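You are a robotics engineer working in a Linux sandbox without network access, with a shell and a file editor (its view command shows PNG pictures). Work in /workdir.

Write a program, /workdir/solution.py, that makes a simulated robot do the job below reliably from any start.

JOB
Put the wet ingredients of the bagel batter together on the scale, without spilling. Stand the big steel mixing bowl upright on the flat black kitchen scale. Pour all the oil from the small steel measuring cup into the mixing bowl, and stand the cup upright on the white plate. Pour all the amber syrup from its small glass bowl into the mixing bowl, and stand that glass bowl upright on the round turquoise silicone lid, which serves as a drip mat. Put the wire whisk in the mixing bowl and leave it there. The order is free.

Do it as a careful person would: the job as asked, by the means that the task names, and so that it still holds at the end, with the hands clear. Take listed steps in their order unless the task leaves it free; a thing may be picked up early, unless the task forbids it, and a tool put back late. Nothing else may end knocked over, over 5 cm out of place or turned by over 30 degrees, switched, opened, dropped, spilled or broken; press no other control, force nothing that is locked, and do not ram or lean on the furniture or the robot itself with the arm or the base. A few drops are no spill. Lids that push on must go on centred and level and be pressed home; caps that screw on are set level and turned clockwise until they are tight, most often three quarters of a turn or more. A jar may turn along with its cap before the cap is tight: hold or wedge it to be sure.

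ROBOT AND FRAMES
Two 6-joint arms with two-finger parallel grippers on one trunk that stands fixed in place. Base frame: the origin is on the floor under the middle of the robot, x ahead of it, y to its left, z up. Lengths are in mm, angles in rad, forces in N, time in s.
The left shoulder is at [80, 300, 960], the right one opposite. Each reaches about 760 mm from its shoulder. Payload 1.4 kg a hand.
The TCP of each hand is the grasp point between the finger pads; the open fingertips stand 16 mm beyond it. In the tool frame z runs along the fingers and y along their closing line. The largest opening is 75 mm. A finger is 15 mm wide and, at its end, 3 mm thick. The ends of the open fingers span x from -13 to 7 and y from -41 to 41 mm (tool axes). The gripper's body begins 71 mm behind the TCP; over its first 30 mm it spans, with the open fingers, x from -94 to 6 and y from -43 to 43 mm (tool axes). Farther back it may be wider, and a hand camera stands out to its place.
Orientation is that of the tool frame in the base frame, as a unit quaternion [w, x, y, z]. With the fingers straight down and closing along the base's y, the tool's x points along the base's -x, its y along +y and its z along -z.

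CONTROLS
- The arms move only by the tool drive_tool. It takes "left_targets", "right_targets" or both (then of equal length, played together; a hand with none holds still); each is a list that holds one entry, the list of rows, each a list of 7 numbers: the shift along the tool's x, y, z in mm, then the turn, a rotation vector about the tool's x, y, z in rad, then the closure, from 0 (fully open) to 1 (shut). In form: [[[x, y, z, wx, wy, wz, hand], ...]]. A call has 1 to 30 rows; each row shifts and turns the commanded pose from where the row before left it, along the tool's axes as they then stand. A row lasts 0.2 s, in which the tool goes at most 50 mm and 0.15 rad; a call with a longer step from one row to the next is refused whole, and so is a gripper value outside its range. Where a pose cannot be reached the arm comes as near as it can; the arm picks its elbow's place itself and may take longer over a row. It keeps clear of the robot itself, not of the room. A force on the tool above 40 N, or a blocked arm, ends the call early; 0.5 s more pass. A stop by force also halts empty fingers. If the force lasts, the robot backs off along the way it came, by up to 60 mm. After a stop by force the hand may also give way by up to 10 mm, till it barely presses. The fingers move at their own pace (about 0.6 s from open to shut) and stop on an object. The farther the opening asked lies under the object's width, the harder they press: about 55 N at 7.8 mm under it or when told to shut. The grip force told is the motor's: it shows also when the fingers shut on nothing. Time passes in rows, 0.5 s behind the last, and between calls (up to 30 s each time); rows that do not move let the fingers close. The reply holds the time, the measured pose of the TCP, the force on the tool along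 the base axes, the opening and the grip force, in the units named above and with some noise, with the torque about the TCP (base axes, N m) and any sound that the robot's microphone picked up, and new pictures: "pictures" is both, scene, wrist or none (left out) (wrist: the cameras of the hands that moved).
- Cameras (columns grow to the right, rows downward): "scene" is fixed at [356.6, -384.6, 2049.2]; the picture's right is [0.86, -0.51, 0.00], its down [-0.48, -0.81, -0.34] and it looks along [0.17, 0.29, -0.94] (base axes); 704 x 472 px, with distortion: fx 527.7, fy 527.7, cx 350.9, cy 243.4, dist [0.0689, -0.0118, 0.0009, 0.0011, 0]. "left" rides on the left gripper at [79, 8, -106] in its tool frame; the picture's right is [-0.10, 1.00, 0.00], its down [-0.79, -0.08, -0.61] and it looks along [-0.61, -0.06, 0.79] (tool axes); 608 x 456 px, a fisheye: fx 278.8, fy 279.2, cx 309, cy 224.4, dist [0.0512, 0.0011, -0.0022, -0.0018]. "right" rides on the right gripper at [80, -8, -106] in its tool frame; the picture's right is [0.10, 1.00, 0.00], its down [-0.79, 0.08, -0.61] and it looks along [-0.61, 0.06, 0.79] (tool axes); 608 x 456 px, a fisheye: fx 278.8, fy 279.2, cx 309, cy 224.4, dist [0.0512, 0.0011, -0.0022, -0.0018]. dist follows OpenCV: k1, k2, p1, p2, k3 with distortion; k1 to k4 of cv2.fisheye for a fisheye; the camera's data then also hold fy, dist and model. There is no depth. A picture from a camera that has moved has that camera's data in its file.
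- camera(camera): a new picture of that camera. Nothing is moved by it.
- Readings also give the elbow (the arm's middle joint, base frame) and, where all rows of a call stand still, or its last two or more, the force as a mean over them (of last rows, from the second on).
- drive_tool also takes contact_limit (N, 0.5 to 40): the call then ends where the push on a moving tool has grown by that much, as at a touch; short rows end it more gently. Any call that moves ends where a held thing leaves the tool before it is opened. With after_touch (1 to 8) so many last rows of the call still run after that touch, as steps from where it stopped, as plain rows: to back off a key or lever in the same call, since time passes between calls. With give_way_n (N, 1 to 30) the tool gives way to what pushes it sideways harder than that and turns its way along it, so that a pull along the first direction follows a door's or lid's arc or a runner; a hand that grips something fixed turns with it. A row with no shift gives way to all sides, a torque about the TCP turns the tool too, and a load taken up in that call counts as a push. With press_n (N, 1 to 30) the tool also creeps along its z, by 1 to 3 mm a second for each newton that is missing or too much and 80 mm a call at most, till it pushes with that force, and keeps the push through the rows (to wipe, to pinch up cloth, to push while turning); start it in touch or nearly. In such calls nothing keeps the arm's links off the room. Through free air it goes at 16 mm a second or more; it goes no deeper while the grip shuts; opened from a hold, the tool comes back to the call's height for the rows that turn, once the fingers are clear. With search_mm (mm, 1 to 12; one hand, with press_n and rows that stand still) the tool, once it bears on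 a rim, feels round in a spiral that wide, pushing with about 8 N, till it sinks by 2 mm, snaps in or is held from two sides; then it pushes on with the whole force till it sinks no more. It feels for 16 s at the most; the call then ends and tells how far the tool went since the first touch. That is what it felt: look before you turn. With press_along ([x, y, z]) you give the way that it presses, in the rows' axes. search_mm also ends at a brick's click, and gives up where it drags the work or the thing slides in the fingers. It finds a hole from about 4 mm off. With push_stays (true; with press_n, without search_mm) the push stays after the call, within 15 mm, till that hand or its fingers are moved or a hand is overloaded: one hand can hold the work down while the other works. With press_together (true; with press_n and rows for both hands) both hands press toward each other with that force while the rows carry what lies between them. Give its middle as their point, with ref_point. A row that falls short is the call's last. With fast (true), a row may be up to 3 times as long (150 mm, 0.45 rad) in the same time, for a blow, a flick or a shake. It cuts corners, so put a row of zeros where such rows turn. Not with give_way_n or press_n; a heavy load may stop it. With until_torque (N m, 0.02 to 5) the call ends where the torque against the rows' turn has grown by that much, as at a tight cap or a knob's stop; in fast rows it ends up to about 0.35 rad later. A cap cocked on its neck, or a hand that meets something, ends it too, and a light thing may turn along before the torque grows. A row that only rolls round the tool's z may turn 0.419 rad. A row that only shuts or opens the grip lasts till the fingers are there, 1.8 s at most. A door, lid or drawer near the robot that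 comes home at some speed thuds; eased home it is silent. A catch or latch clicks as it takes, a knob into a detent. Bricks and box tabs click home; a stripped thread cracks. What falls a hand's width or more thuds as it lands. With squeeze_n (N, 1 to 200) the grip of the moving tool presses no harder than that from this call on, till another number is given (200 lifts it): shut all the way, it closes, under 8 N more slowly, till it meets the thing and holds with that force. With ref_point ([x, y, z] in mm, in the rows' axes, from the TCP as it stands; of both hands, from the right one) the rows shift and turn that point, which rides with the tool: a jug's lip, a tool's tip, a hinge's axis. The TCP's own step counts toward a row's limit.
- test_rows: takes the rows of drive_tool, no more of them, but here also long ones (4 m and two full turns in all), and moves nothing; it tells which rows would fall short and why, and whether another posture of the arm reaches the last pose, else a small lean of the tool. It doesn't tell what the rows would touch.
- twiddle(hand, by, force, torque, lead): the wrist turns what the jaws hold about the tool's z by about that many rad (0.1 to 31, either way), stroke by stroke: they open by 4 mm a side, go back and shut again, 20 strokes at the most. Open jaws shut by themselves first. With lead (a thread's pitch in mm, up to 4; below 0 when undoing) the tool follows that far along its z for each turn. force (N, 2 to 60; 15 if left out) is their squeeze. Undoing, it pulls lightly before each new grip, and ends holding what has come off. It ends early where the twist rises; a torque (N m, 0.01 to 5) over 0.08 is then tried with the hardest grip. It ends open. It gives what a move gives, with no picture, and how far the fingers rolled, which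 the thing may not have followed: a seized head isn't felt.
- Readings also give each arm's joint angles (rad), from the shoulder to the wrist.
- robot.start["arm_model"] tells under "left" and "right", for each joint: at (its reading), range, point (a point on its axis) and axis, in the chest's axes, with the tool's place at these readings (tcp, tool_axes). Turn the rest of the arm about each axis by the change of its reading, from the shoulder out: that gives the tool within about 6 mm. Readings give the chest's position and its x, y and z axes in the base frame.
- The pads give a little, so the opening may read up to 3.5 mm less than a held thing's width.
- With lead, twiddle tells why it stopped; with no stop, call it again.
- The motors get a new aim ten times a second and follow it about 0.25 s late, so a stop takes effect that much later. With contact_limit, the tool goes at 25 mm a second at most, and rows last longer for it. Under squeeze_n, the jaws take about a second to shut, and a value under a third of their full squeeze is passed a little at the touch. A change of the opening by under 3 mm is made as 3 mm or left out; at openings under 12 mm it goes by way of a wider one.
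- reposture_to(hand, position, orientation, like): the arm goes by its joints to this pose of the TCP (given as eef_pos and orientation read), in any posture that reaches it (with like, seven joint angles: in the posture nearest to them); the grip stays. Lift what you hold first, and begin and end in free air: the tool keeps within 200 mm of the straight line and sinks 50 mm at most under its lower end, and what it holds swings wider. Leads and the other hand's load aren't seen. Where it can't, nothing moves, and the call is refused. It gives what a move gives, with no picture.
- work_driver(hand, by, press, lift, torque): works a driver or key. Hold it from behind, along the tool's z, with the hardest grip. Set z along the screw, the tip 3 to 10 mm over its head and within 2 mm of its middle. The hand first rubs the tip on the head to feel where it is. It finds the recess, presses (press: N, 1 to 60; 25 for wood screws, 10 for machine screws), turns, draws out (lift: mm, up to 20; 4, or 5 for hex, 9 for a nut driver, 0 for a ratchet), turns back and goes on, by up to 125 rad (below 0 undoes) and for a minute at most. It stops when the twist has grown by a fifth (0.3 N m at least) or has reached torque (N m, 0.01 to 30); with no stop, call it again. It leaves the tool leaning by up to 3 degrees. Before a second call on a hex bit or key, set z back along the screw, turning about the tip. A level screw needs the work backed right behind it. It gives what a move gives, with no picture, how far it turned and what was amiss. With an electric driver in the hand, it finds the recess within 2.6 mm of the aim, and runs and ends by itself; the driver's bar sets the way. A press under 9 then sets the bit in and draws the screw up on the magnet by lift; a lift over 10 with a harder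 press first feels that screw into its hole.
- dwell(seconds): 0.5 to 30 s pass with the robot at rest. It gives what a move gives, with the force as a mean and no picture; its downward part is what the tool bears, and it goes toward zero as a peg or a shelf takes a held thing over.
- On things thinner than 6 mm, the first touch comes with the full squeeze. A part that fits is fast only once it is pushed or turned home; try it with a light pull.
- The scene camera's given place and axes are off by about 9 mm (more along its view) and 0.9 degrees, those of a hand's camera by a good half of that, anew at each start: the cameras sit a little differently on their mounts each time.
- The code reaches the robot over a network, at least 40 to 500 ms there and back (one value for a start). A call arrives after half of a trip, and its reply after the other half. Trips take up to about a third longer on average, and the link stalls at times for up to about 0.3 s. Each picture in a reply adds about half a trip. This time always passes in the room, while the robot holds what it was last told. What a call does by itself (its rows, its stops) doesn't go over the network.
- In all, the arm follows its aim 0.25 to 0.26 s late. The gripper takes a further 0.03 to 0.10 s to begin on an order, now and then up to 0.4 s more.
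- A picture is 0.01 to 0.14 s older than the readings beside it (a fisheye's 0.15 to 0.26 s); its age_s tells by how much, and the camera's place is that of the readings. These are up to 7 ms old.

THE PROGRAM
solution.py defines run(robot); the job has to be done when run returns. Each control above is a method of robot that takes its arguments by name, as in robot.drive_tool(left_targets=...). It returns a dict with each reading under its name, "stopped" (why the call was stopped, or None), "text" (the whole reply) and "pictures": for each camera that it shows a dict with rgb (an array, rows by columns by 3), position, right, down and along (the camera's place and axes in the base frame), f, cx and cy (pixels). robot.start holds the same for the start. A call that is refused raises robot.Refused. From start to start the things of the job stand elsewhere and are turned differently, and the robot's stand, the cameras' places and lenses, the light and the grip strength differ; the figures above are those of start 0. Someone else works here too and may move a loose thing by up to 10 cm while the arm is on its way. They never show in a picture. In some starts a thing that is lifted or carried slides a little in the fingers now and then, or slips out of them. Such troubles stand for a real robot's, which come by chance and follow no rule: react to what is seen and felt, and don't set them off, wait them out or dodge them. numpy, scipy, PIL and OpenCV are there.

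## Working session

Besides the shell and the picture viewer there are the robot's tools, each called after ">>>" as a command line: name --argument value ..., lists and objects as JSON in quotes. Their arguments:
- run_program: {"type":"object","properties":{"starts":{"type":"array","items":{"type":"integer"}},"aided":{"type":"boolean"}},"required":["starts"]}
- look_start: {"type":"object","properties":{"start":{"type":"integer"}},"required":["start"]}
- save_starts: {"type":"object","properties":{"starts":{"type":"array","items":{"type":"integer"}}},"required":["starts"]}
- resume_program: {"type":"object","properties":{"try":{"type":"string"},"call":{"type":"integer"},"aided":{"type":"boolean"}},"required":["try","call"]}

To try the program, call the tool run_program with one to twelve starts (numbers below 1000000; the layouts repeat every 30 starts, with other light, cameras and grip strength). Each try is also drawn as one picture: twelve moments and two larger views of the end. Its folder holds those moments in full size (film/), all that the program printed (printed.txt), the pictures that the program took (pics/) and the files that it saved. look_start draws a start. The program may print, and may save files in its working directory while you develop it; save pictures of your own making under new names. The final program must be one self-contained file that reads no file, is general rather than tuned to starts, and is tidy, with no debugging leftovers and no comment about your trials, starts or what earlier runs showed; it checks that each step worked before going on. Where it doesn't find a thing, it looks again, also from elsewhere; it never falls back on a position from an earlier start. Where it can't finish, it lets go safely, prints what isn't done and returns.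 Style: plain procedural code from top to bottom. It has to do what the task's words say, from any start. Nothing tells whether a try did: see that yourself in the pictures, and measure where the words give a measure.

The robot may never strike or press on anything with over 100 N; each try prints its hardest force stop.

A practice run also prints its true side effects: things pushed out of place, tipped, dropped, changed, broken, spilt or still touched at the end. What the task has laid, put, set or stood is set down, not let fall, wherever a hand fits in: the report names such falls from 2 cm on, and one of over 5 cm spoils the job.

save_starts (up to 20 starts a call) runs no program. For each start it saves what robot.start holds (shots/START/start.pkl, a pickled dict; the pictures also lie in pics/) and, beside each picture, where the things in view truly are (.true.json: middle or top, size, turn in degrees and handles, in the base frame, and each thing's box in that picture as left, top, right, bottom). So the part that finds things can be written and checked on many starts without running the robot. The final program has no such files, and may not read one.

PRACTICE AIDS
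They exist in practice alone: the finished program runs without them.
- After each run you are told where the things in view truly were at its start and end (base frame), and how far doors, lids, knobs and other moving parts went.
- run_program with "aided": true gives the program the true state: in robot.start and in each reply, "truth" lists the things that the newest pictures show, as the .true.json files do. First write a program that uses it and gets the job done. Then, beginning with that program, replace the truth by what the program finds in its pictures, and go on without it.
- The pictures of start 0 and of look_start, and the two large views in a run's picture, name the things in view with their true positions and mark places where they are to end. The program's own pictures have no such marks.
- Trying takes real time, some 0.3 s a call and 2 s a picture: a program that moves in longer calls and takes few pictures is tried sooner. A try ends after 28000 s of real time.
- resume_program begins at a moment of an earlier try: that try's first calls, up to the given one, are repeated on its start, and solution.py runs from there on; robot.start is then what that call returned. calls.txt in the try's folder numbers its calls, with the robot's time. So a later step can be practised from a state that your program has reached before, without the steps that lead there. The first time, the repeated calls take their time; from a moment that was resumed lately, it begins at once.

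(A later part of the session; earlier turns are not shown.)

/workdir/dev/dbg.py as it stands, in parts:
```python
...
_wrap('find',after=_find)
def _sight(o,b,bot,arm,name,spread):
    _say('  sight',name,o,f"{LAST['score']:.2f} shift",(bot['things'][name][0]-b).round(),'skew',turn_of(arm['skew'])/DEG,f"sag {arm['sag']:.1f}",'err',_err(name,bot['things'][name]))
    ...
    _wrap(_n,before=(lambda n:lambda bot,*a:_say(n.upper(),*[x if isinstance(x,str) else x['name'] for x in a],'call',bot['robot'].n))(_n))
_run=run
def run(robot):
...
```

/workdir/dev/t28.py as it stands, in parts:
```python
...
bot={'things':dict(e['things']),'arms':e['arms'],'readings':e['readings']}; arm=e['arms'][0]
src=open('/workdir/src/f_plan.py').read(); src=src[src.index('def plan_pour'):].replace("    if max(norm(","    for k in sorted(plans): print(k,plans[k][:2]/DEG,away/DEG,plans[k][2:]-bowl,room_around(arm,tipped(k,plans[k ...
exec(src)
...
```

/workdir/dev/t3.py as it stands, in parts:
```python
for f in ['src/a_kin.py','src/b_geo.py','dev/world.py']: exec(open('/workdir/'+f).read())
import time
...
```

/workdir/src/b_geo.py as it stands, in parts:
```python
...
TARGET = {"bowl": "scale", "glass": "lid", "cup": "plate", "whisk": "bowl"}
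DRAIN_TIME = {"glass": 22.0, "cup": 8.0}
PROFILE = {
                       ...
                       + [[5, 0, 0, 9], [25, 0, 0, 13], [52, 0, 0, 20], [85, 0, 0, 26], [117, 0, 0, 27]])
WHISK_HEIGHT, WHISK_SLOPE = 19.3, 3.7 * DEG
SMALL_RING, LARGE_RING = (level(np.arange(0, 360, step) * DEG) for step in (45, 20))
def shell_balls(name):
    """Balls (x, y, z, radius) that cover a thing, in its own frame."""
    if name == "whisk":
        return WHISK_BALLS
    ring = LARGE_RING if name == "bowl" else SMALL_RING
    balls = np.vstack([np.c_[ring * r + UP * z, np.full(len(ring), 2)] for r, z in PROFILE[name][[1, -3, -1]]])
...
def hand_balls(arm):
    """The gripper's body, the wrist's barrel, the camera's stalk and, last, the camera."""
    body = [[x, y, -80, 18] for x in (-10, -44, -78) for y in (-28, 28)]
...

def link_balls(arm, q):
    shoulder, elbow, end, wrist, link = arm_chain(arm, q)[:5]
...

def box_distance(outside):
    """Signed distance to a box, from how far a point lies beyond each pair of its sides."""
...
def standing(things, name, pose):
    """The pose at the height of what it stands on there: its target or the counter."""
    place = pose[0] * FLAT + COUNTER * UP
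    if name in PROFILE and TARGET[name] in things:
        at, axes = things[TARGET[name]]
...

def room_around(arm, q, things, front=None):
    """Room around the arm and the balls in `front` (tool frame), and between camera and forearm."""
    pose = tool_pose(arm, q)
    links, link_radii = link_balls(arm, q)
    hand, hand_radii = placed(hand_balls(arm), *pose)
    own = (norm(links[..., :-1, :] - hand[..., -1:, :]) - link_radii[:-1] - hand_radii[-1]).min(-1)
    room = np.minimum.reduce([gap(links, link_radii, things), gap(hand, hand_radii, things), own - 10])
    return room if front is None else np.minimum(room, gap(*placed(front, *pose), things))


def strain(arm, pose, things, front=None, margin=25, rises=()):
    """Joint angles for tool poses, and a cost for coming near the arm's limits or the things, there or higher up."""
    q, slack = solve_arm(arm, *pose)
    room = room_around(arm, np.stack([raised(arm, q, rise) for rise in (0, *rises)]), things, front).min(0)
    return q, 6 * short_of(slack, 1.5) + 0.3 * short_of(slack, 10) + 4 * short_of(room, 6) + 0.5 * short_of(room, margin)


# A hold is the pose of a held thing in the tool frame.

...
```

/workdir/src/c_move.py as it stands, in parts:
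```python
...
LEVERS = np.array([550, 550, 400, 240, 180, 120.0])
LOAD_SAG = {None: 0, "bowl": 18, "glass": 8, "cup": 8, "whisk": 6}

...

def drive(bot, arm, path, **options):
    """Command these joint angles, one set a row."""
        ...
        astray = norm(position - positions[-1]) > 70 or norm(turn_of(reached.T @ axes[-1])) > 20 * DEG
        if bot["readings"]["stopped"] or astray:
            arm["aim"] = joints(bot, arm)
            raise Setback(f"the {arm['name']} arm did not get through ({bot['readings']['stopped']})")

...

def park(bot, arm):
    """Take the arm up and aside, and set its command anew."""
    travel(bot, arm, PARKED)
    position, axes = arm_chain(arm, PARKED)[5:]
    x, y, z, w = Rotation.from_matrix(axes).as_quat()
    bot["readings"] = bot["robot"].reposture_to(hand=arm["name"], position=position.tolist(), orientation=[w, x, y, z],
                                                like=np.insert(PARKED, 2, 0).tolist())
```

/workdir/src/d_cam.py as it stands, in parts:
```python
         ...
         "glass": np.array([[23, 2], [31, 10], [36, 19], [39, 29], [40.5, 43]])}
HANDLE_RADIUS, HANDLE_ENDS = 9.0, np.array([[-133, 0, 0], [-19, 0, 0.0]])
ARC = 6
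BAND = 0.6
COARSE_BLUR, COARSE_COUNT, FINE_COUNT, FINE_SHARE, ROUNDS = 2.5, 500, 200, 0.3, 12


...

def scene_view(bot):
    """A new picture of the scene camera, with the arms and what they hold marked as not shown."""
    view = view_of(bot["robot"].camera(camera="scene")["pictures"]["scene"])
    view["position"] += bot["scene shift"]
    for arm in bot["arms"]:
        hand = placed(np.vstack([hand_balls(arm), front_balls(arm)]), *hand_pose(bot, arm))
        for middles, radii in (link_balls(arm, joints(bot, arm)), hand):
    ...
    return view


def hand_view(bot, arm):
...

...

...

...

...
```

View /workdir/dev/m0.png

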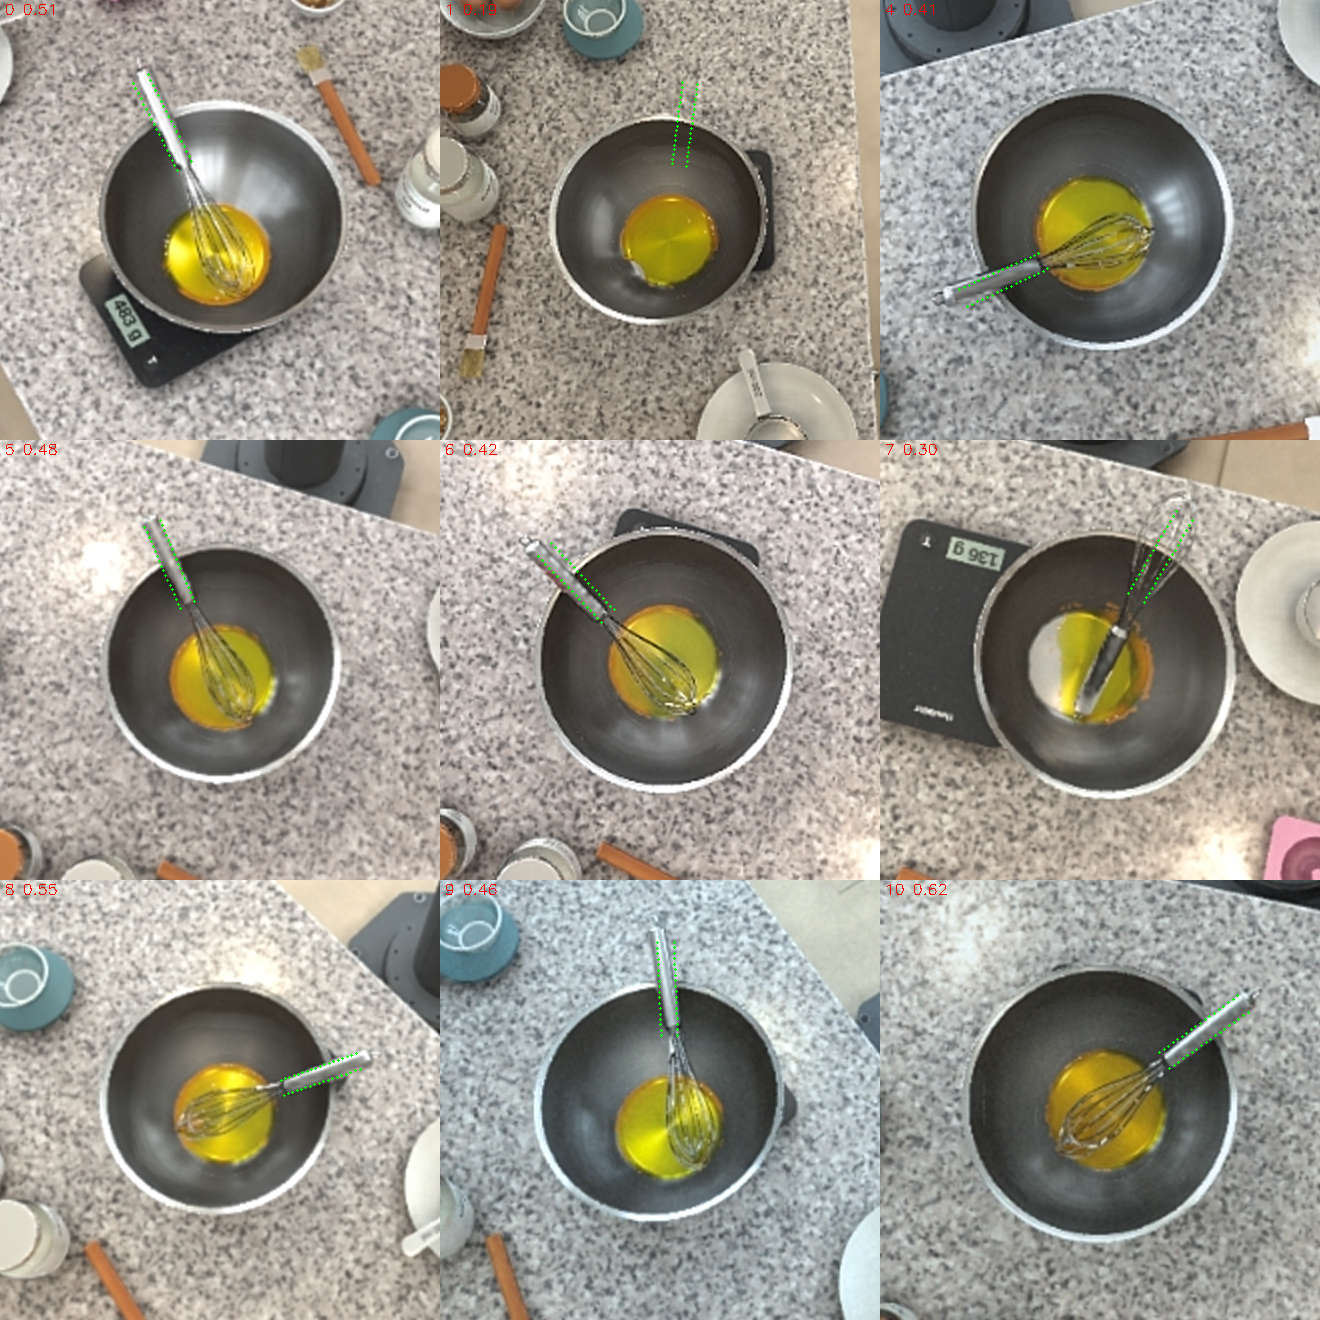

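```bash
cd /workdir; mkdir -p old/v14 && cp src/*.py dev/dbg.py old/v14/ && python3 - <<'EOF'
import re
def sub(path, old, new, count=1):
    s=open(path).read()
    assert s.count(old)>=1, (path, old[:60])
    assert count!=1 or s.count(old)==1, (path, old[:60], s.count(old))
    open(path,'w').write(s.replace(old,new))
def cut(path, start, end, new):
    s=open(path).read(); i=s.index(start); j=s.index(end,i) if end else len(s)
    open(path,'w').write(s[:i]+new+s[j:])

# ---- b_geo
p='src/b_geo.py'
cut(p,'def link_balls','def box_distance','''def arm_balls(arm, q):
    """Balls that cover an arm up to its fingers: ten on the upper arm and forearm first, the camera last."""
    shoulder, elbow, end, wrist, link = arm_chain(arm, q)[:5]
    along = unit(end - elbow)
    root = elbow + 14 * along + 58 * np.cross(along, link[..., 1])
    links = [shoulder + (elbow - shoulder) * t for t in (0.5, 0.75)] + [elbow]
    links += [root + (end - root) * t for t in np.linspace(0, 1, 7)] + [wrist + 65 * link[..., 2]]
    hand, radii = placed(hand_balls(arm), *tool_pose(arm, q))
    return np.concatenate([np.stack(links, -2), hand], -2), np.r_[36, 36, 42, [32] * 6, 36, 40, radii]


''')
cut(p,'def room_around','# A hold is','''def room_around(arm, q, things, front=None):
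    """Room around the arm and the balls in `front` (tool frame), and between camera and forearm."""
    middles, radii = arm_balls(arm, q)
    own = (norm(middles[..., :10, :] - middles[..., -1:, :]) - radii[:10] - radii[-1]).min(-1)
    room = np.minimum(gap(middles, radii, things), own - 10)
    return room if front is None else np.minimum(room, gap(*placed(front, *tool_pose(arm, q)), things))


def strain(arm, pose, things, front=None, margin=25, rises=0):
    """Joint angles for tool poses, and a cost for coming near the arm's limits or the things, there or higher up."""
    q, slack = solve_arm(arm, *pose)
    room = room_around(arm, np.stack([raised(arm, q, rise) for rise in np.ravel(rises)]), things, front).min(0)
    return q, 6 * short_of(slack, 1.5) + 0.3 * short_of(slack, 10) + 4 * short_of(room, 6) + 0.5 * short_of(room, margin)


''')
sub(p,'''    """The gripper's body, the wrist's barrel, the camera's stalk and, last, the camera."""''','''    """The gripper's body, the wrist's barrel, the camera's stalk and the camera, in the tool frame."""''')
sub(p,'''    """The pose at the height of what it stands on there: its target or the counter."""
    place = pose[0] * FLAT + COUNTER * UP
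    if name in PROFILE and TARGET[name] in things:''','''    """The upright pose at the height of what it stands on there: its target or the counter."""
    place = pose[0] * FLAT + COUNTER * UP
    if name in PROFILE and TARGET[name] in things:''')

# ---- c_move
p='src/c_move.py'
sub(p,'''def drive(bot, arm, path, **options):''','''def anchor(bot, arm, q):
    """Command these joint angles outright, so that the rows which follow start from a known pose."""
    arm["aim"] = q
    position, axes = arm_chain(arm, q)[5:]
    x, y, z, w = Rotation.from_matrix(axes).as_quat()
    bot["readings"] = bot["robot"].reposture_to(hand=arm["name"], position=position.tolist(), orientation=[w, x, y, z],
                                                like=np.insert(q, 2, 0).tolist())


def drive(bot, arm, path, **options):''')
sub(p,'''        if bot["readings"]["stopped"] or astray:
            arm["aim"] = joints(bot, arm)
            raise Setback(f"the {arm['name']} arm did not get through ({bot['readings']['stopped']})")''','''        if bot["readings"]["stopped"] or astray:
            anchor(bot, arm, joints(bot, arm))
            raise Setback(f"the {arm['name']} arm did not get through")''')
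cut(p,'def park',None,'''def park(bot, arm):
    """Take the arm up and aside. How its hand truly lies has to be found anew after that."""
    travel(bot, arm, PARKED)
    anchor(bot, arm, PARKED)
    arm["skew"], arm["sag"] = np.eye(3), USUAL_SAG
''')
sub(p,'''LOAD_SAG = {''','''USUAL_SAG = 2.0
LOAD_SAG = {''')

# ---- d_cam
p='src/d_cam.py'
sub(p,'''HANDLE_RADIUS, HANDLE_ENDS = 9.0, np.array([[-133, 0, 0], [-19, 0, 0.0]])
ARC = 6
BAND = 0.6
COARSE_BLUR, COARSE_COUNT, FINE_COUNT, FINE_SHARE, ROUNDS = 2.5, 500, 200, 0.3, 12
''','''ARC = 6  # points in a piece of outline
''')
cut(p,'def scene_view','def hand_view','''def scene_view(bot):
    """A new picture of the scene camera, with the arms marked as not shown."""
    view = view_of(bot["robot"].camera(camera="scene")["pictures"]["scene"])
    view["position"] += bot["scene shift"]
    for arm in bot["arms"]:
        fingers = placed(finger_balls(grip_width(bot, arm)), *hand_pose(bot, arm))
        for middles, radii in (arm_balls(arm, joints(bot, arm)), fingers):
            sizes = (radii + 14) * view["f"] / norm(middles - view["position"])
            for spot, size in zip(pixels(view, middles), sizes):
                cv2.circle(view["shown"], (int(spot[0]), int(spot[1])), int(size), 0, -1)
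    return view


''')
cut(p,'def handle_outline','def outline','')
sub(p,'''    if name == "whisk":
        return handle_outline(eye)
''','')
cut(p,'def slopes_of','def in_picture','''def slopes_of(view, blur):
    """How steeply the colour changes to the right and downward, with slow changes of the light taken out."""
    band = cv2.GaussianBlur(view["lab"], (0, 0), blur) - 0.6 * cv2.GaussianBlur(view["lab"], (0, 0), 2 * blur + 1.5)
    band *= np.float32([1.3, 1.95, 1.95]) * np.float32(blur + 1)
    return [cv2.Sobel(band, cv2.CV_32F, *order, scale=1 / 8) for order in ((1, 0), (0, 1))]


''')
sub(p,'''    coarse = (COARSE_BLUR, COARSE_COUNT) if view["model"] == "fisheye" else (1.0, 100)
    for (blur, count), share in ((coarse, 1.0), ((0.7, FINE_COUNT), FINE_SHARE)):
        slopes = slopes_of(view, blur)
        best = search(lambda x: 0.006 * (x**2).sum(-1) - edge_strength(view, slopes, arcs(x)).mean(-1), best, share * free, ROUNDS, count)[0]
''','''    for blur, count, share in ((2.5, 500, 1.0) if view["model"] == "fisheye" else (1.0, 100, 1.0), (0.7, 200, 0.3)):
        slopes = slopes_of(view, blur)
        best = search(lambda x: 0.006 * (x**2).sum(-1) - edge_strength(view, slopes, arcs(x)).mean(-1),
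                      best, share * free, 12, count)[0]
''')
sub(p,'''def calibrate_mount(bot, arm):''','''def fit_handle(view, guess):
    """The whisk's pose near a guess, and how well it fits: steel shows streaks along the handle, stone does not."""
    cells = np.stack(np.meshgrid(np.arange(-190, 190, 1.5), np.arange(-130, 130, 1.5), [0.0], indexing="ij"), -1)[:, :, 0]
    best = guess, 0
    for yaw in np.arange(-24, 25, 2) * DEG:
        axes = about(2, yaw) @ guess[1]
        points = guess[0] + guess[1] @ WHISK_HANDLE + cells @ axes.T
        spots = pixels(view, points + 5 * UP)
        free = cv2.erode(np.float32(read_at(view["shown"], spots) > 0.99), np.ones((7, 5)))
        light = np.log(read_at(view["lab"], spots)[..., 0] + 10)
        along, across = (cv2.blur(np.abs(cv2.Sobel(light, -1, *order)), (3, 5)) for order in ((0, 1), (1, 0)))
        streak = free * (across - along) / (across + along + 0.1)
        strip = cv2.blur(streak, (7, 73))
        beside = np.maximum(np.roll(strip, 13, 1), np.roll(strip, -13, 1)).clip(0)
        behind = np.roll(cv2.blur(streak, (11, 13)), 47, 0)
        score = (cv2.blur(streak, (11, 73)) - 0.5 * beside - 0.2 * behind) * (points[..., 0] > COUNTER_EDGE + 15)
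        if score.max() > best[1]:
            best = (points.reshape(-1, 3)[score.argmax()] - axes @ WHISK_HANDLE, axes), score.max()
    return best


def calibrate_mount(bot, arm):''')
sub('src/b_geo.py','WHISK_HEIGHT, WHISK_SLOPE = 19.3, 3.7 * DEG','''WHISK_HANDLE, WHISK_GRIP, WHISK_BALLOON = np.array([[-76, 0, 0], [-106, 0, 0], [117, 0, 0.0]])
WHISK_HEIGHT, WHISK_SLOPE, WHISK_LEAN = 19.3, 3.7 * DEG, 35 * DEG''')

# ---- e_scene
p='src/e_scene.py'
cut(p,'def find_by_rim',None,'''def find_by_rim(view, name, things):
    """An emptied vessel shows no colour, so its rim is sought near its last place."""
    last, axes = things[name]
    at = standing(things, name, (MAP[norm((MAP - last) * FLAT) < 130], axes))[0]
    rim = outline(name, view["position"] - last[None])
    strength = edge_strength(view, slopes_of(view, 1.0), at[:, None, None] + rim).mean(-1)
    best = (strength - 0.04 * ramp(norm(at - last), 8, 30)).argmax()
    return (at[best], axes), strength[best]


def find_bar(view, hub, edge, shifts):
    """The heading in which a bar with this edge stands out from a hub, and how clearly it shows."""
    yaws, shifts = grid(np.arange(0, 360, 2) * DEG, shifts)
    arcs = straight_arcs(np.array([edge, np.multiply(edge, [1, -1, 1])]), 3).reshape(-1, ARC, 3)
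    arcs = (arcs + shifts[:, None, None, None] * [0, 1, 0]) @ inverse(about(2, yaws))[:, None]
    strength = edge_strength(view, slopes_of(view, 0.7), hub + arcs).mean(-1)
    return yaws[strength.argmax()], strength.max()


def leaning_whisk(bowl, heading, roll=0.0):
    """The whisk's pose with its wires on the mixing bowl's floor and its handle on the rim."""
    axes = about(2, heading) @ about(1, WHISK_LEAN) @ about(0, roll)
    return bowl + 32 * level(heading) + 32 * UP - axes @ WHISK_BALLOON, axes


def find(bot, view, cues, name):
    """A thing's pose in a view from above, or None if it does not show."""
    things = bot["things"]
    held = {arm["holds"]: thing_pose(arm["hold"], hand_pose(bot, arm)) for arm in bot["arms"] if arm["holds"]}
    others, near = without({**things, **held}, name), things[name][0] if name in things else None
    if name == "whisk":
        if near is not None and near[2] > COUNTER + 40 and "bowl" in things:
            heading, clarity = find_bar(view, things["bowl"][0], [[72, 9, 108], [158, 9, 163]], np.arange(-18, 19, 6))
            if clarity > CLEAR_OUTLINE:
                return leaning_whisk(things["bowl"][0], heading + np.pi)
        pose, match = find_whisk(view, cues, others, near)
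        return pose if match > LEAST_MATCH[name] else None
    pose, match = find_by_surface(view, cues, name, others, near)
    if match > LEAST_MATCH[name]:
        bot["emptied"].discard(name)
    elif name in bot["emptied"] and name in things:
        pose, clarity = find_by_rim(view, name, things)
        if clarity < CLEAR_OUTLINE:
            return None
    else:
        return None
    at, axes = fit_pose(view, name, standing(things, name, pose), (6, 6, 0, 0, 0, 3 * (name == "scale")))[0]
    return at, about(2, find_bar(view, at, [[50, 8, 50], [118, 9, 50]], [0])[0]) if name == "cup" else axes
''')
sub(p,'''"glass": 0.6, "cup": 0.7, "whisk": 0.55}
''','''"glass": 0.5, "cup": 0.6, "whisk": 0.55}
CLEAR_OUTLINE = 0.33
''')

# ---- f_plan
p='src/f_plan.py'
sub(p,'''WHISK_GRIP, WHISK_BALLOON, WHISK_LEAN = np.array([-106.0, 0, 0]), np.array([117.0, 0, 0]), 35 * DEG
POUR_TILTS = (38, 58, 78, 98, 118, 18)
''','''POUR_TILTS = (38, 58, 78, 98, 118, 18)  # degrees, in the order of their planning
RISES = (0, 35, 75)
''')
cut(p,'def grip_cost','def plan_look','''def sinking_cost(arm, things, name, pose, front=None):
    """What speaks against tool poses that are reached from above; the light mixing bowl gets a wide berth."""
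    q, cost = strain(arm, pose, things, front, 24, RISES)
    if name == "bowl":
        return cost
    balls = arm_balls(arm, np.stack([raised(arm, q, rise) for rise in RISES]))
    return cost + 4 * short_of(gap(*balls, {"bowl": things["bowl"]}, False).min(0), 16)


def grip_cost(arm, things, name, pose):
    """What speaks against these tool poses for a grip; the fingers need play on their way down."""
    fingers, radii = placed(finger_balls(OPENING[name]), *pose)
    room = gap(fingers, radii, without(things, name), counter=name != "whisk")
    cost = sinking_cost(arm, things, name, pose) + 4 * short_of(room, 5) + 0.5 * short_of(room, 15)
    if name == "whisk":
        return cost
    play = np.minimum.reduce([gap(fingers + rise * UP, radii, {name: things[name]}, False) for rise in (0, 7, 14)])
    return cost + 4 * short_of(play, 5) + 0.5 * short_of(play, 9)


def rest_of(name, things, y):
    """Poses of a thing where it is to end, and how awkward they are.

    y holds its heading, then a vessel's shift and tilt or the whisk's roll. The mixing bowl
    leaves the hand a little more room beside the glass.
    """
    at, axes = things[TARGET[name]]
    if name == "whisk":
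        return leaning_whisk(at, y[..., 0], y[..., 1]), 0
    seat = at + axes @ SEAT[TARGET[name]]
    if name == "bowl" and "glass" in things and not in_place(things, "glass"):
        seat += 8 * unit((seat - things["glass"][0]) * FLAT)
    shift, tilt = (np.concatenate([part, 0 * part[..., :1]], -1) for part in (60 * y[..., 1:3], 0.3 * y[..., 3:5]))
    return (seat + shift, turn(tilt) @ about(2, y[..., 0])), (norm(shift) / 4)**2 + (norm(tilt) / DEG / 2)**2


def rest_cost(arm, things, name, hold, y):
    rest, awkward = rest_of(name, things, y)
    cost = sinking_cost(arm, without(things, name), name, holding_pose(hold, *rest), finger_balls(OPENING[name]))
    room = gap(*placed(shell_balls(name), *rest), without(things, name, TARGET[name]), False)
    return cost + awkward + 4 * short_of(room, 6) + 0.3 * short_of(room, 30)


def plan_grip(things, name, arm, side, guess=None):
    """The parameters and the cost of the best grip from which the thing can also be put in its place."""
    def cost(x):
        pose, hold, awkward = grip_of(name, things[name], side, x)
        stray = 0 if guess is None else 60 * ((x - guess)[:, :5]**2).sum(-1)
        return awkward + stray + grip_cost(arm, things, name, pose) + rest_cost(arm, things, name, hold, x[:, 5:])

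    if guess is not None:
        return search(cost, guess, np.full(10, 0.06))
    facing = heading_of(things[name][0] - arm["base"]) + side * np.pi / 2
    first, second = ([0], [0]) if name == "whisk" else (facing + np.array([-0.8, -0.4, 0, 0.4]) * side, [0.55])
    starts = grid(first, second, [0], [0], [0], np.arange(0, 6.2, 0.3), [0], [0], [0], [0]).T
    return search(cost, starts, np.full(10, 0.2), 18, 300)


def choose_grip(arms, things, name):
    """Cost, arm, side and parameters of the best grip. A vessel has to pour from it, best of all inward."""
    options = []
    for arm, side in itertools.product(arms, (1, -1)):
        if max(norm(things[place][0] - arm["base"]) for place in (name, TARGET[name])) < 900:
            x, cost = plan_grip(things, name, arm, side)
            options.append((cost + 5 * (name in DRAIN_TIME and side != arm["side"]), arm, side, x))
    for cost, arm, side, x in sorted(options, key=lambda option: option[0]):
        holding = dict(arm, holds=name, hold=grip_of(name, things[name], side, x)[1])
        if cost < 250 and (name not in DRAIN_TIME or plan_pour(without(things, name), holding) is not None):
            return cost, arm, side, x
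    return np.inf, None, None, None


def plan_rest(things, arm, guess=None):
    """Parameters and joint angles that put the held thing in its place."""
    name, hold = arm["holds"], arm["hold"]
    starts = grid(np.arange(0, 6.2, 0.15), [0], [0], [0], [0]).T if guess is None else guess
    y = search(lambda y: rest_cost(arm, things, name, hold, y) + (0 if guess is None else 60 * ((y - guess)**2).sum(-1)),
               starts, np.full(5, 0.15 if guess is None else 0.05))[0]
    return y, solve_arm(arm, *holding_pose(hold, *rest_of(name, things, y)[0]))[0]


def plan_lift(things, arm, pose):
    """Joint angles that hold a thing upright above the pose it stands in, or nearer by if that is too far."""
    def lifted(y):
        goal = pose[0] + 65 * UP + 100 * y[..., 1:], about(2, y[..., 0]) @ pose[1]
        return strain(arm, holding_pose(arm["hold"], *goal), things, front_balls(arm))

    y = search(lambda y: lifted(y)[1] + 15 * (y**2).sum(-1) + 100 * short_of(y[:, 3], 0), np.zeros(4), np.full(4, 0.4))[0]
    return lifted(y)[0]


''')
sub(p,'def plan_look(bot, arm, spot','def plan_look(things, arm, spot')
sub(p,'''(position, axes), bot["things"], front, 45)''','''(position, axes), things, front, 45)''')
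sub(p,'''def plan_pour(bot, arm):
    """Joint angles that tip the held vessel ever farther, with its lip over the mixing bowl's middle."""
    name, hold, bowl, front = arm["holds"], arm["hold"], bot["things"]["bowl"][0], front_balls(arm)''','''def plan_pour(things, arm):
    """Joint angles that tip the held vessel ever farther, with its lip over the mixing bowl; None if there are none."""
    name, hold, bowl, front = arm["holds"], arm["hold"], things["bowl"][0], front_balls(arm)''')
sub(p,'''axes), bot["things"], front, 30)''','''axes), things, front, 30)''')
cut(p,'    if max(norm((plan[2:]',None,'''    over_bowl = all(norm((plan[2:] - bowl) * FLAT) < (85 if tilt > 30 else 115) for tilt, plan in plans.items())
    return stops if over_bowl and room_around(arm, stops, things, front).min() > 8 else None
''')
sub('src/b_geo.py','''def room_around(''','''def in_place(things, name):
    """Whether a thing stands on the middle of its target, or the whisk leans in the mixing bowl."""
    if name not in things or TARGET[name] not in things:
        return False
    at, axes = things[TARGET[name]]
    if name == "whisk":
        return norm(things[name][0] - at - 100 * UP) < 90
    return norm((things[name][0] - at - axes @ SEAT[TARGET[name]]) * FLAT) < LEEWAY[name]


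def room_around(''')
sub('src/b_geo.py','''DRAIN_TIME =''','''LEEWAY = {"bowl": 24.0, "glass": 19.0, "cup": 45.0}
DRAIN_TIME =''')
EOF
cat > src/g_job.py <<'EOF'


# ---------------------------------------------------------------- keeping track of the things

SURE_OUTLINE = {"bowl": 0.36, "cup": 0.37, "glass": 0.42, "lid": 0.46, "plate": 0.46}
FAINT_OUTLINE = 0.3
LEAST_WIDTH = 1.5
GRIP_WIDTHS = {"bowl": (LEAST_WIDTH, 24), "cup": (LEAST_WIDTH, 15), "glass": (LEAST_WIDTH, 15), "whisk": (16, 26)}


def look(bot, view, *names):
    """Renew the places of those things that show in a view; returns the names of those that do not."""
    cues, hidden = cues_of(view), []
    for name in names:
        pose = find(bot, view, cues, name)
        if pose is None:
            hidden.append(name)
        else:
            bot["things"][name] = pose
    return hidden


def look_from_hands(bot, name):
    """Look for a thing from above with the hands' cameras, first where it was seen last."""
    things = bot["things"]
    last = [things[name][0]] if name in things else []
    for spot in last + list(grid([470, 700], [-360, -120, 120, 360], [COUNTER]).T):
        arm = min(bot["arms"], key=lambda arm: norm(spot - arm["base"]))
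        near = np.r_[arm["side"] * heading_of(spot - arm["base"]), 0.4, 1.5, 1.1, PARKED[4:]]
        travel(bot, arm, plan_look(things, arm, spot, 400, 58, near))
        hidden = look(bot, hand_view(bot, arm), name)
        park(bot, arm)
        if not hidden:
            return True
    return False


def survey(bot):
    """With both arms parked, find all things anew, but for a target that is covered by what stands on it."""
    covered = [TARGET[name] for name in PROFILE if in_place(bot["things"], name)]
    for name in look(bot, scene_view(bot), *without(LEAST_MATCH, *covered)):
        if name not in bot["lost"] and not look_from_hands(bot, name):
            bot["lost"].add(name)
        if name in bot["lost"]:
            bot["things"].pop(name, None)


def check_place(bot, name):
    """Make sure from above that a thing has not been moved; tells whether it shows at all."""
    before = bot["things"][name]
    hidden = look(bot, scene_view(bot), name)
    if norm((bot["things"][name][0] - before[0]) * FLAT) > 20:
        raise Setback(f"the {name} has been moved")
    bot["things"][name] = before
    return not hidden


def sight(bot, arm, name, spread, least):
    """Fit a standing thing's outline in the hand's picture.

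    Its height and uprightness are known, so they tell how the hand truly lies. What is left over
    corrects the thing's place, and with it all that the scene camera has given.
    """
    if check_place(bot, name):
        least = FAINT_OUTLINE
    view, (position, tool), guess = hand_view(bot, arm), hand_pose(bot, arm), bot["things"][name]
    (at, axes), clarity = fit_pose(view, name, guess, spread, position)
    if clarity < least:
        raise Setback(f"the {arm['name']} hand's camera does not show the {name}")
    righting = turn(np.cross(axes[:, 2], UP))
    shift = position + righting @ (at - position) - guess[0]
    arm["skew"], arm["sag"] = arm["skew"] @ tool.T @ righting @ tool, arm["sag"] + shift[2]
    bot["scene shift"] = bot["scene shift"] + shift * FLAT
    bot["things"].update({other: (pose[0] + shift * FLAT, pose[1]) for other, pose in bot["things"].items()})


def sight_whisk(bot, arm, leeway):
    """Correct the whisk's place from the hand's picture."""
    before = bot["things"]["whisk"]
    pose, match = fit_handle(hand_view(bot, arm), before)
    if match < 0.48:
        raise Setback(f"the {arm['name']} hand's camera does not show the whisk")
    bot["things"]["whisk"] = pose
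    if norm(pose[0] - before[0] + (pose[1] - before[1]) @ WHISK_GRIP) > leeway:
        raise Setback("the whisk has been moved")


def sight_from_afar(bot, arm, name, q):
    """On the way to these joint angles, stop where the hand's camera shows a thing well, and sight it."""
    if name == "whisk":
        travel(bot, arm, raised(arm, q, 110))
        sight_whisk(bot, arm, np.inf)
    else:
        top, steepness = bot["things"][name][0] + HEIGHT[name] * UP, 54 if name == "bowl" else 33
        travel(bot, arm, plan_look(bot["things"], arm, top, 150 + 1.3 * RADIUS[name], steepness, raised(arm, q, 90)))
        sight(bot, arm, name, (16, 16, 6, 3, 3, 0), SURE_OUTLINE[name])


def sight_from_near(bot, arm, name):
    """Sight a thing once more from just above it; the mixing bowl is too big for that."""
    if name == "whisk":
        sight_whisk(bot, arm, 30)
    elif name in ("bowl", "scale"):
        check_place(bot, "bowl") if name == "bowl" else None
    else:
        sight(bot, arm, name, (6, 6, 4, 1.5, 1.5, 0), FAINT_OUTLINE)


def in_hand(bot, arm):
    return arm["holds"] is not None and grip_width(bot, arm) > LEAST_WIDTH


def check_hold(bot, arm):
    if not in_hand(bot, arm):
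        raise Setback(f"the {arm['holds']} has slipped out of the hand")


def measure_hold(bot, arm):
    """Correct a vessel's hold from a picture, since it may turn or slide between the fingers."""
    name = arm["holds"]
    check_hold(bot, arm)
    if name == "whisk":
        return
    view, spread = (scene_view(bot), (12, 12, 0, 0, 0, 0)) if name == "bowl" else (hand_view(bot, arm), (3, 3, 3, 4, 4, 0))
    tool = hand_pose(bot, arm)
    pose, clarity = fit_pose(view, name, thing_pose(arm["hold"], tool), spread, tool[0])
    if clarity > CLEAR_OUTLINE:
        arm["hold"] = hold_of(tool, pose)


# ---------------------------------------------------------------- taking, pouring and putting


def hover(bot, arm, q, height):
    travel(bot, arm, raised(arm, q, height + 5))
    settle(bot, arm, raised(arm, q, height), 4)


def let_go(bot, arm):
    """Open the fingers, and note where the thing is left."""
    name, pose = arm["holds"], thing_pose(arm["hold"], hand_pose(bot, arm))
    arm["holds"], bot["things"][name] = None, pose if name == "whisk" else standing(bot["things"], name, pose)
    set_opening(bot, arm, OPENING[name], 5)


def set_down(bot, arm, q):
    """From just above these joint angles, lower the held thing until it bears, and let go."""
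    settle(bot, arm, raised(arm, q, 25), 3)
    check_hold(bot, arm)
    lower(bot, arm, tool_pose(arm, q)[0][2] - 10, 6)
    let_go(bot, arm)


def take(bot, name):
    """Grip a thing and lift it; returns the arm that holds it."""
    things = bot["things"]
    arm, side, x = choose_grip(bot["arms"], things, name)[1:]
    if arm is None:
        raise Setback(f"the {name} is out of reach")

    def grip(guess=None):
        x[:] = plan_grip(things, name, arm, side, guess)[0]
        return solve_arm(arm, *grip_of(name, things[name], side, x)[0])[0]

    set_opening(bot, arm, OPENING[name], 1)
    sight_from_afar(bot, arm, name, grip(x.copy()))
    hover(bot, arm, grip(), 50)
    sight_from_near(bot, arm, name)
    settle(bot, arm, raised(arm, grip(x.copy()), 35))
    lower(bot, arm, grip_of(name, things[name], side, x)[0][0][2] - 25 * (name == "whisk"))
    if name == "whisk":
        sight_whisk(bot, arm, 20)
    pose, hold, _ = grip_of(name, things[name], side, x)
    missed = hand_pose(bot, arm)[0] - pose[0]
    if missed[2] > (25 if name == "whisk" else 9):
        raise Setback(f"the fingers did not get down around the {name}")
    arm["holds"], arm["hold"] = name, (hold[0] - pose[1].T @ missed * [1, 0, name != "whisk"], hold[1])
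    arm["taken at"], stood = joints(bot, arm), things.pop(name)
    set_opening(bot, arm, 0, 5)
    if not GRIP_WIDTHS[name][0] < grip_width(bot, arm) < GRIP_WIDTHS[name][1]:
        let_go(bot, arm)
        raise Setback(f"the fingers missed the {name}")
    lift = np.array([raised(arm, arm["aim"], 25), plan_lift(things, arm, stood)])
    follow(bot, arm, raised(arm, lift, LOAD_SAG[name]), 0.35)
    return arm


def pour(bot, arm):
    """Tip the held vessel over the mixing bowl, let it drain and right it again."""
    name = arm["holds"]
    measure_hold(bot, arm)
    look(bot, scene_view(bot), "bowl")
    stops = plan_pour(bot["things"], arm)
    if stops is None:
        raise Setback(f"there is no safe way to pour from the {name}")
    travel(bot, arm, stops[0])
    settle(bot, arm, stops[0], 6)
    check_place(bot, "bowl")
    check_hold(bot, arm)
    stops += arm["aim"] - stops[0]
    try:
        follow(bot, arm, stops[1:], 0.25)
        bot["readings"] = bot["robot"].dwell(seconds=DRAIN_TIME[name])
        bot["emptied"].add(name)
    finally:
        follow(bot, arm, stops[norm((stops - arm["aim"]) * LEVERS).argmin()::-1], 0.5)


def put(bot, arm):
    """Set the held thing down in its place."""
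    things, name, target = bot["things"], arm["holds"], TARGET[arm["holds"]]
    check_hold(bot, arm)
    look(bot, scene_view(bot), target)
    if name in DRAIN_TIME:
        sight_from_afar(bot, arm, target, plan_rest(things, arm)[1])
    measure_hold(bot, arm)
    plan, rest = plan_rest(things, arm)
    hover(bot, arm, rest, 35)
    sight_from_near(bot, arm, target)
    measure_hold(bot, arm)
    set_down(bot, arm, plan_rest(things, arm, plan)[1])


def deliver(bot, arm):
    """Empty the held thing if it is to pour, and put it in its place; both are tried up to three times."""
    for _ in range(3):
        try:
            if arm["holds"] in DRAIN_TIME and arm["holds"] not in bot["emptied"]:
                pour(bot, arm)
            put(bot, arm)
        except Setback as trouble:
            print("Setback:", trouble)
        if not in_hand(bot, arm):
            return


def clear_hands(bot):
    """Set back what could not be delivered, draw the fingers off and park the arms."""
    for arm in bot["arms"]:
        if in_hand(bot, arm):
            hover(bot, arm, arm["taken at"], 35)
            set_down(bot, arm, arm["taken at"])
        if arm["holds"]:
            let_go(bot, arm)
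        if norm(arm["aim"] - PARKED) > 0.01:
            follow(bot, arm, raised(arm, arm["aim"], 75), 0.4)
            park(bot, arm)


# ---------------------------------------------------------------- the job

STEPS = {"bowl": "stand the mixing bowl on the scale", "glass": "pour the syrup and stand its bowl on the lid",
         "cup": "pour the oil and stand its cup on the plate", "whisk": "put the whisk in the mixing bowl"}


def new_bot(robot):
    bot = {"robot": robot, "readings": robot.start, "arms": [], "things": {}, "scene shift": np.zeros(3),
           "emptied": set(), "lost": set()}
    for name, side in (("left", -1), ("right", 1)):
        arm = {"name": name, "side": side, "base": np.array([60.0, -300 * side, 960]), "skew": np.eye(3),
               "sag": USUAL_SAG, "mount": np.zeros(3), "opening": FULL_OPENING, "holds": None}
        bot["arms"].append(dict(arm, aim=joints(bot, arm)))
    return bot


def get_ready(bot, arm):
    """Draw an arm back from the counter, then up and out of the scene camera's view."""
    follow(bot, arm, [arm["aim"] + [0, -0.25, 0.25, 0, 0, 0], np.r_[arm["aim"][0], PARKED[1:]], PARKED])
    calibrate_mount(bot, arm)
    anchor(bot, arm, PARKED)


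def open_steps(bot):
    return [name for name in STEPS if not in_place(bot["things"], name) or name in DRAIN_TIME.keys() - bot["emptied"]]


def next_step(bot, names):
    """The first of the open steps, but the syrup goes before the mixing bowl where that would bar the way to it."""
    things = bot["things"]
    if names[:2] == ["bowl", "glass"]:
        seated = dict(things, bowl=rest_of("bowl", things, np.zeros(5))[0])
        if choose_grip(bot["arms"], things, "glass")[0] + 9 < choose_grip(bot["arms"], seated, "glass")[0]:
            return "glass"
    return names[0]


def run(robot):
    bot, tries = new_bot(robot), dict.fromkeys(STEPS, 0)
    for arm in bot["arms"]:
        try:
            get_ready(bot, arm)
        except (Setback, robot.Refused) as trouble:
            print("Setback:", trouble)
    for _ in range(24):
        try:
            clear_hands(bot)
            survey(bot)
            names = [name for name in open_steps(bot) if tries[name] < 4 and {"bowl", name, TARGET[name]} <= set(bot["things"])]
            if not names:
                break
            name = next_step(bot, names)
            tries[name] += 1
            deliver(bot, take(bot, name))
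        except (Setback, robot.Refused) as trouble:
            print("Setback:", trouble)
    for name in open_steps(bot):
        print("Not done:", STEPS[name])
    if not open_steps(bot):
        print("All four steps are done.")
EOF
python3 - <<'EOF'
s=open('/workdir/dev/dbg.py').read()
i=s.index("def _sight("); j=s.index("_run=run")
s=s[:i]+'''def _sight(o,b,bot,arm,name,*a):
    _say('  sight',name,f"{LAST['score']:.2f} shift",(bot['things'][name][0]-b).round(),'skew',turn_of(arm['skew'])/DEG,f"sag {arm['sag']:.1f}",'err',_err(name,bot['things'][name]))
_wrap('sight',before=lambda bot,arm,name,*a:bot['things'][name][0],after=_sight)
def _fh(o,b,view,guess):
    T=TRUTH.get('T',{}).get('whisk'); g=lambda p:p[0]+p[1]@WHISK_GRIP
    _say('  handle',f"{o[1]:.2f} shift",((g(o[0])-g(guess))@guess[1])[:2].round(),'err',((g(o[0])-g(T))@T[1])[:2].round() if T else '')
    LOG.append({'kind':'handle','t':_now(),'view':_pack(view),'name':'whisk','guess':guess,'pose':o[0],'score':o[1],'truth':TRUTH.get('T')})
_wrap('fit_handle',after=_fh)
_wrap('find_bar',after=lambda o,b,v,hub,edge,sh:len(sh)>1 and _say('    leaning',round(o[1],2)))
def _mh(o,b,bot,arm):
    if arm['holds']=='whisk': return
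    p=thing_pose(arm['hold'],hand_pose(bot,arm)); p0=thing_pose(b,hand_pose(bot,arm))
    _say('  hold',arm['holds'],f"{LAST['score']:.2f} width {grip_width(bot,arm)} change",(arm['hold'][0]-b[0]).round(),(turn_of(arm['hold'][1]@b[1].T)/DEG).round(),'err before',_err(arm['holds'],p0),'after',_err(arm['holds'],p),f"tilt {tilt_of(p0[1])/DEG:.0f}->{tilt_of(p[1])/DEG:.0f}",_tilt(arm['holds']))
_wrap('measure_hold',before=lambda bot,arm:arm['hold'],after=_mh)
_wrap('choose_grip',after=lambda o,b,arms,things,name:_say('GRIP',name,round(o[0],1),*([o[1]['name'],o[2],(o[3][:4]/DEG).round()] if o[1] else [])))
_wrap('new_bot',after=lambda o,b,r:BOT.__setitem__(0,o))
_wrap('calibrate_mount',after=lambda o,b,bot,arm:_say('mount',arm['name'],arm['mount']))
def _settle(o,b,bot,arm,goal,*a):
    p,w=hand_pose(bot,arm),tool_pose(arm,goal)
    _say('  settle',bot['robot'].n-b,'calls, off',(p[0]-w[0]),f"{norm(turn_of(p[1].T@w[1]))/DEG:.1f} deg")
_wrap('settle',before=lambda bot,*a:bot['robot'].n,after=_settle)
_wrap('lower',before=lambda bot,*a:bot['robot'].n,after=lambda o,b,bot,arm,h,*a:_say('  lower',bot['robot'].n-b,f"calls, left {hand_pose(bot,arm)[0][2]-h:.1f} lag {hand_pose(bot,arm)[0][2]-tool_pose(arm,arm['aim'])[0][2]:.1f}"))
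def _anchor(bot,arm,q):
    if q is not PARKED: _say('  ANCHOR aim',(arm['aim']/DEG).round(),'read',(q/DEG).round(),bot['readings']['text'][:900])
_wrap('anchor',before=_anchor)
_wrap('check_place',before=lambda bot,name:_say('  CHECK',name))
for _n in ('take','pour','put','let_go','park','look_from_hands'):
    _wrap(_n,before=(lambda n:lambda bot,*a:_say(n.upper(),*[x if isinstance(x,str) else x['name'] for x in a],'call',bot['robot'].n))(_n))
_print=print
def print(*a,**k):
    if not k: _say('PRINT',*a); _print(f'[{_now():.0f}]',*a)
    else: _print(*a,**k)
'''+s[j:]
open('/workdir/dev/dbg.py','w').write(s)
EOF
dev/mk.sh; cat > dev/t36.py <<'EOF'
exec(open('/workdir/dev/lib.py').read())
for s in map(int,sys.argv[1:]):
    T=start_things(s); arms=[mk_arm('left'),mk_arm('right')]; t=time.time()
    f=lambda o: f"c{o[0]:.0f} "+(f"{o[1]['name'][0]}{o[2]:+d} {(o[3][:4]/DEG).round()}" if o[1] else '')
    seated=dict(T,bowl=rest_of('bowl',T,np.zeros(5))[0])
    done=dict(seated,glass=rest_of('glass',T,np.zeros(5))[0])
    print(s,'bowl',f(choose_grip(arms,T,'bowl')),'| first',f(choose_grip(arms,T,'glass')),'| seated',f(choose_grip(arms,seated,'glass')),'| cup',f(choose_grip(arms,done,'cup')),'| whisk',f(choose_grip(arms,done,'whisk')),f"{time.time()-t:.0f}s",flush=True)
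EOF
export OMP_NUM_THREADS=1; (timeout 560 python3 dev/t36.py 0 1 2 4 5 6 7 8 9 10 11 12 13 14 15 > /tmp/a.txt 2>&1 & timeout 560 python3 dev/t36.py 16 17 18 19 20 21 22 23 24 25 26 27 28 29 > /tmp/b.txt 2>&1; wait); cat /tmp/a.txt /tmp/b.txt
```

```text
1421 solution.py
0 bowl c0 r+1 [71. 32. -0. -0.] | first c23 r-1 [-68.  27.  13.   3.] | seated c9 r+1 [66. 34. 17.  5.] | cup c3 l-1 [-88.  37.   1.   3.] | whisk c12 l-1 [-0. -0.  9. 51.] 26s
1 bowl c0 r+1 [69. 34. -0.  0.] | first c24 r-1 [-55.  28.  21.   2.] | seated c98 r+1 [69. 24. 17. 22.] | cup c8 l-1 [-87.  40.   6.  -1.] | whisk c12 r-1 [ -0.   0.  25. -19.] 29s
2 bowl c0 r-1 [-49.  33.   0.  -0.] | first c53 r-1 [-63.  32.  14.  -3.] | seated c14 r+1 [73. 31. 13.  8.] | cup c3 l-1 [-92.  36.   2.   3.] | whisk c12 r-1 [-0.  0. 25. 14.] 31s
4 bowl c0 r-1 [-36.  33.   0.  -0.] | first c136 r+1 [41. 28. 21. 25.] | seated c24 r+1 [64. 30. 26. 11.] | cup c3 l-1 [-77.  37.   1.   3.] | whisk c14 r-1 [ -6.   1. -18.  17.] 44s
5 bowl c0 r-1 [-30.  33.  -0.  -0.] | first c65 r-1 [-28.  31.  36. -18.] | seated c36 r+1 [61. 30. 36. 16.] | cup c3 l-1 [-56.  37.   2.   2.] | whisk c13 l+1 [-13.  -0.  42.  45.] 41s
6 bowl c0 l+1 [20. 32. -0. -0.] | first c80 r-1 [-68.  28.  -9. -24.] | seated c1 r+1 [84. 35.  8. -2.] | cup c3 l-1 [-65.  37.   1.   3.] | whisk c13 l-1 [ 14.  -3.  -9. -35.] 41s
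7 bowl c0 r+1 [99. 33. -0. -0.] | first c53 r+1 [41. 28. 18. 18.] | seated c20 r+1 [61. 32. 27.  7.] | cup c3 l-1 [-77.  37.   1.   3.] | whisk c12 r-1 [ -1.  -1. -52.  24.] 28s
8 bowl c0 r-1 [-107.   33.   -0.    0.] | first c32 r+1 [62. 37. 13.  2.] | seated c3 r+1 [76. 35. 12.  2.] | cup c3 l-1 [-58.  37.   1.   3.] | whisk c14 r-1 [ -6.   1. -33. -23.] 46s
9 bowl c0 r-1 [-100.   33.   -0.   -0.] | first c141 r+1 [27. 38. 45.  9.] | seated c49 r+1 [69. 30. 43. 14.] | cup c3 l-1 [-60.  37.   1.   3.] | whisk c14 r-1 [ -6.   1.  39. -16.] 39s
10 bowl c0 r+1 [76. 33.  0.  0.] | first c42 r-1 [-53.  27.  23.  -3.] | seated c84 r+1 [60. 24. 21. 25.] | cup c3 l-1 [-88.  35.   1.   3.] | whisk c12 r-1 [ -0.   0. -12. -19.] 30s
11 bowl c0 r+1 [41. 32.  0. -0.] | first c57 r+1 [59. 28. 17. 16.] | seated c49 r+1 [70. 28. 34. 19.] | cup c3 l-1 [-66.  37.   1.   3.] | whisk c12 r-1 [-0. -0. 20. 44.] 30s
12 bowl c0 r-1 [-90.  33.   0.  -0.] | first c46 r-1 [-103.   33.   -8.    7.] | seated c1 r+1 [90. 35. -0. -5.] | cup c3 l-1 [-65.  38.   1.   3.] | whisk c12 r-1 [ -0.  -0.  43. -27.] 33s
13 bowl c0 r-1 [-35.  33.   0.  -0.] | first c33 r+1 [ 77.  28.   5. -20.] | seated c1 r+1 [88. 35.  3. -3.] | cup c3 l-1 [-52.  38.   1.   3.] | whisk c14 r-1 [-6.  1. 31. 18.] 39s
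14 bowl c0 r-1 [-90.  33.   0.  -0.] | first c56 r-1 [-107.   33.   -9.    2.] | seated c1 r+1 [80. 36.  1. -5.] | cup c3 l-1 [-91.  36.   1.   3.] | whisk c12 r-1 [ -0.   0. -49.  -5.] 29s
15 bowl c0 l+1 [-7. 33. -0.  0.] | first c21 r-1 [-77.  28.   8.   3.] | seated c1 r+1 [82. 35.  6. -3.] | cup c3 l-1 [-54.  37.   1.   2.] | whisk c14 r-1 [-6.  1. -8. 32.] 37s
16 bowl c0 r+1 [126.  32.  -0.  -0.] | first c87 r-1 [-88.  28.  -9.  -6.] | seated c1 r+1 [87. 35.  3. -4.] | cup c3 l-1 [-60.  37.   1.   2.] | whisk c13 l-1 [15. -3.  0.  4.] 34s
17 bowl c0 l+1 [-10.  33.   0.  -0.] | first c19 r+1 [68. 29. 13. -1.] | seated c7 r+1 [73. 36. 18.  1.] | cup c3 l-1 [-61.  37.   1.   3.] | whisk c12 l-1 [ -3.  -0.   8. -10.] 35s
18 bowl c0 r+1 [103.  33.   0.  -0.] | first c50 r+1 [69. 28. -4. -7.] | seated c1 r+1 [81. 35.  4. -3.] | cup c3 l-1 [-62.  37.   1.   3.] | whisk c12 r-1 [-6.  1. 28. 29.] 42s
19 bowl c0 r-1 [-59.  33.   0.   0.] | first c9 r-1 [-63.  33.   2.   3.] | seated c1 r+1 [98. 35.  2. -4.] | cup c3 l-1 [-64.  37.   1.   2.] | whisk c12 r-1 [ -0.  -0.  43. -27.] 31s
20 bowl c0 r+1 [127.  32.   0.  -0.] | first c155 r-1 [-47.  33.  18. -10.] | seated c5 r+1 [78. 35. 16.  3.] | cup c3 l-1 [-55.  37.   2.   3.] | whisk c12 l-1 [  9.  -2. -23. -53.] 44s
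21 bowl c0 r-1 [-73.  32.   0.  -0.] | first c61 r+1 [59. 28.  3.  7.] | seated c4 r+1 [76. 35. 14.  2.] | cup c3 l-1 [-60.  37.   1.   3.] | whisk c14 r-1 [ -6.   1. -34.  -0.] 38s
22 bowl c0 r+1 [74. 33. -0. -0.] | first c12 r+1 [62. 30.  6.  2.] | seated c3 r+1 [74. 35. 13.  2.] | cup c3 l-1 [-66.  37.   1.   3.] | whisk c14 r-1 [ -6.   1. -13. -43.] 28s
23 bowl c0 l+1 [-6. 34. -0.  0.] | first c113 r-1 [-31.  32.  36. -17.] | seated c33 r+1 [59. 30. 34. 15.] | cup c3 l-1 [-55.  36.   2.   3.] | whisk c14 r-1 [-6.  1. 10. -6.] 27s
24 bowl c0 r-1 [-64.  33.   0.   0.] | first c57 r-1 [-36.  32.  26.  -9.] | seated c109 r+1 [72. 23. 23. 25.] | cup c3 l-1 [-63.  38.   2.   3.] | whisk c12 r-1 [  0.   0. -33.  75.] 30s
25 bowl c0 r+1 [36. 34. -0.  0.] | first c49 r+1 [ 65.  28.  -8. -12.] | seated c1 r+1 [93. 35.  3. -5.] | cup c3 l-1 [-65.  38.   1.   2.] | whisk c12 r-1 [ -0.  -0. -46.  -5.] 29s
26 bowl c0 r+1 [58. 32. -0. -0.] | first c23 r-1 [-60.  28.  16.   3.] | seated c48 r+1 [71. 27. 23. 21.] | cup c3 l-1 [-77.  35.   4.   1.] | whisk c12 r-1 [  0.  -0.  -1. -18.] 30s
27 bowl c0 r-1 [-90.  33.   0.  -0.] | first c51 r-1 [-109.   29.    4.    9.] | seated c1 r+1 [87. 35.  3. -4.] | cup c3 l-1 [-64.  38.   2.   2.] | whisk c12 r-1 [ -0.  -0.  43. -27.] 34s
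28 bowl c0 l+1 [ 6. 33.  0.  0.] | first c4 r+1 [69. 35. 14.  6.] | seated c4 r+1 [73. 35. 15.  2.] | cup c3 l-1 [-92.  36.   1.   3.] | whisk c14 r-1 [ -6.   1. -26. -18.] 30s
29 bowl c0 r-1 [-108.   33.    0.    0.] | first c18 r-1 [-40.  29.  18.   0.] | seated c11 r+1 [70. 34. 21.  4.] | cup c3 l-1 [-53.  37.   1.   2.] | whisk c14 r-1 [-6.  1.  3. -1.] 35s
```

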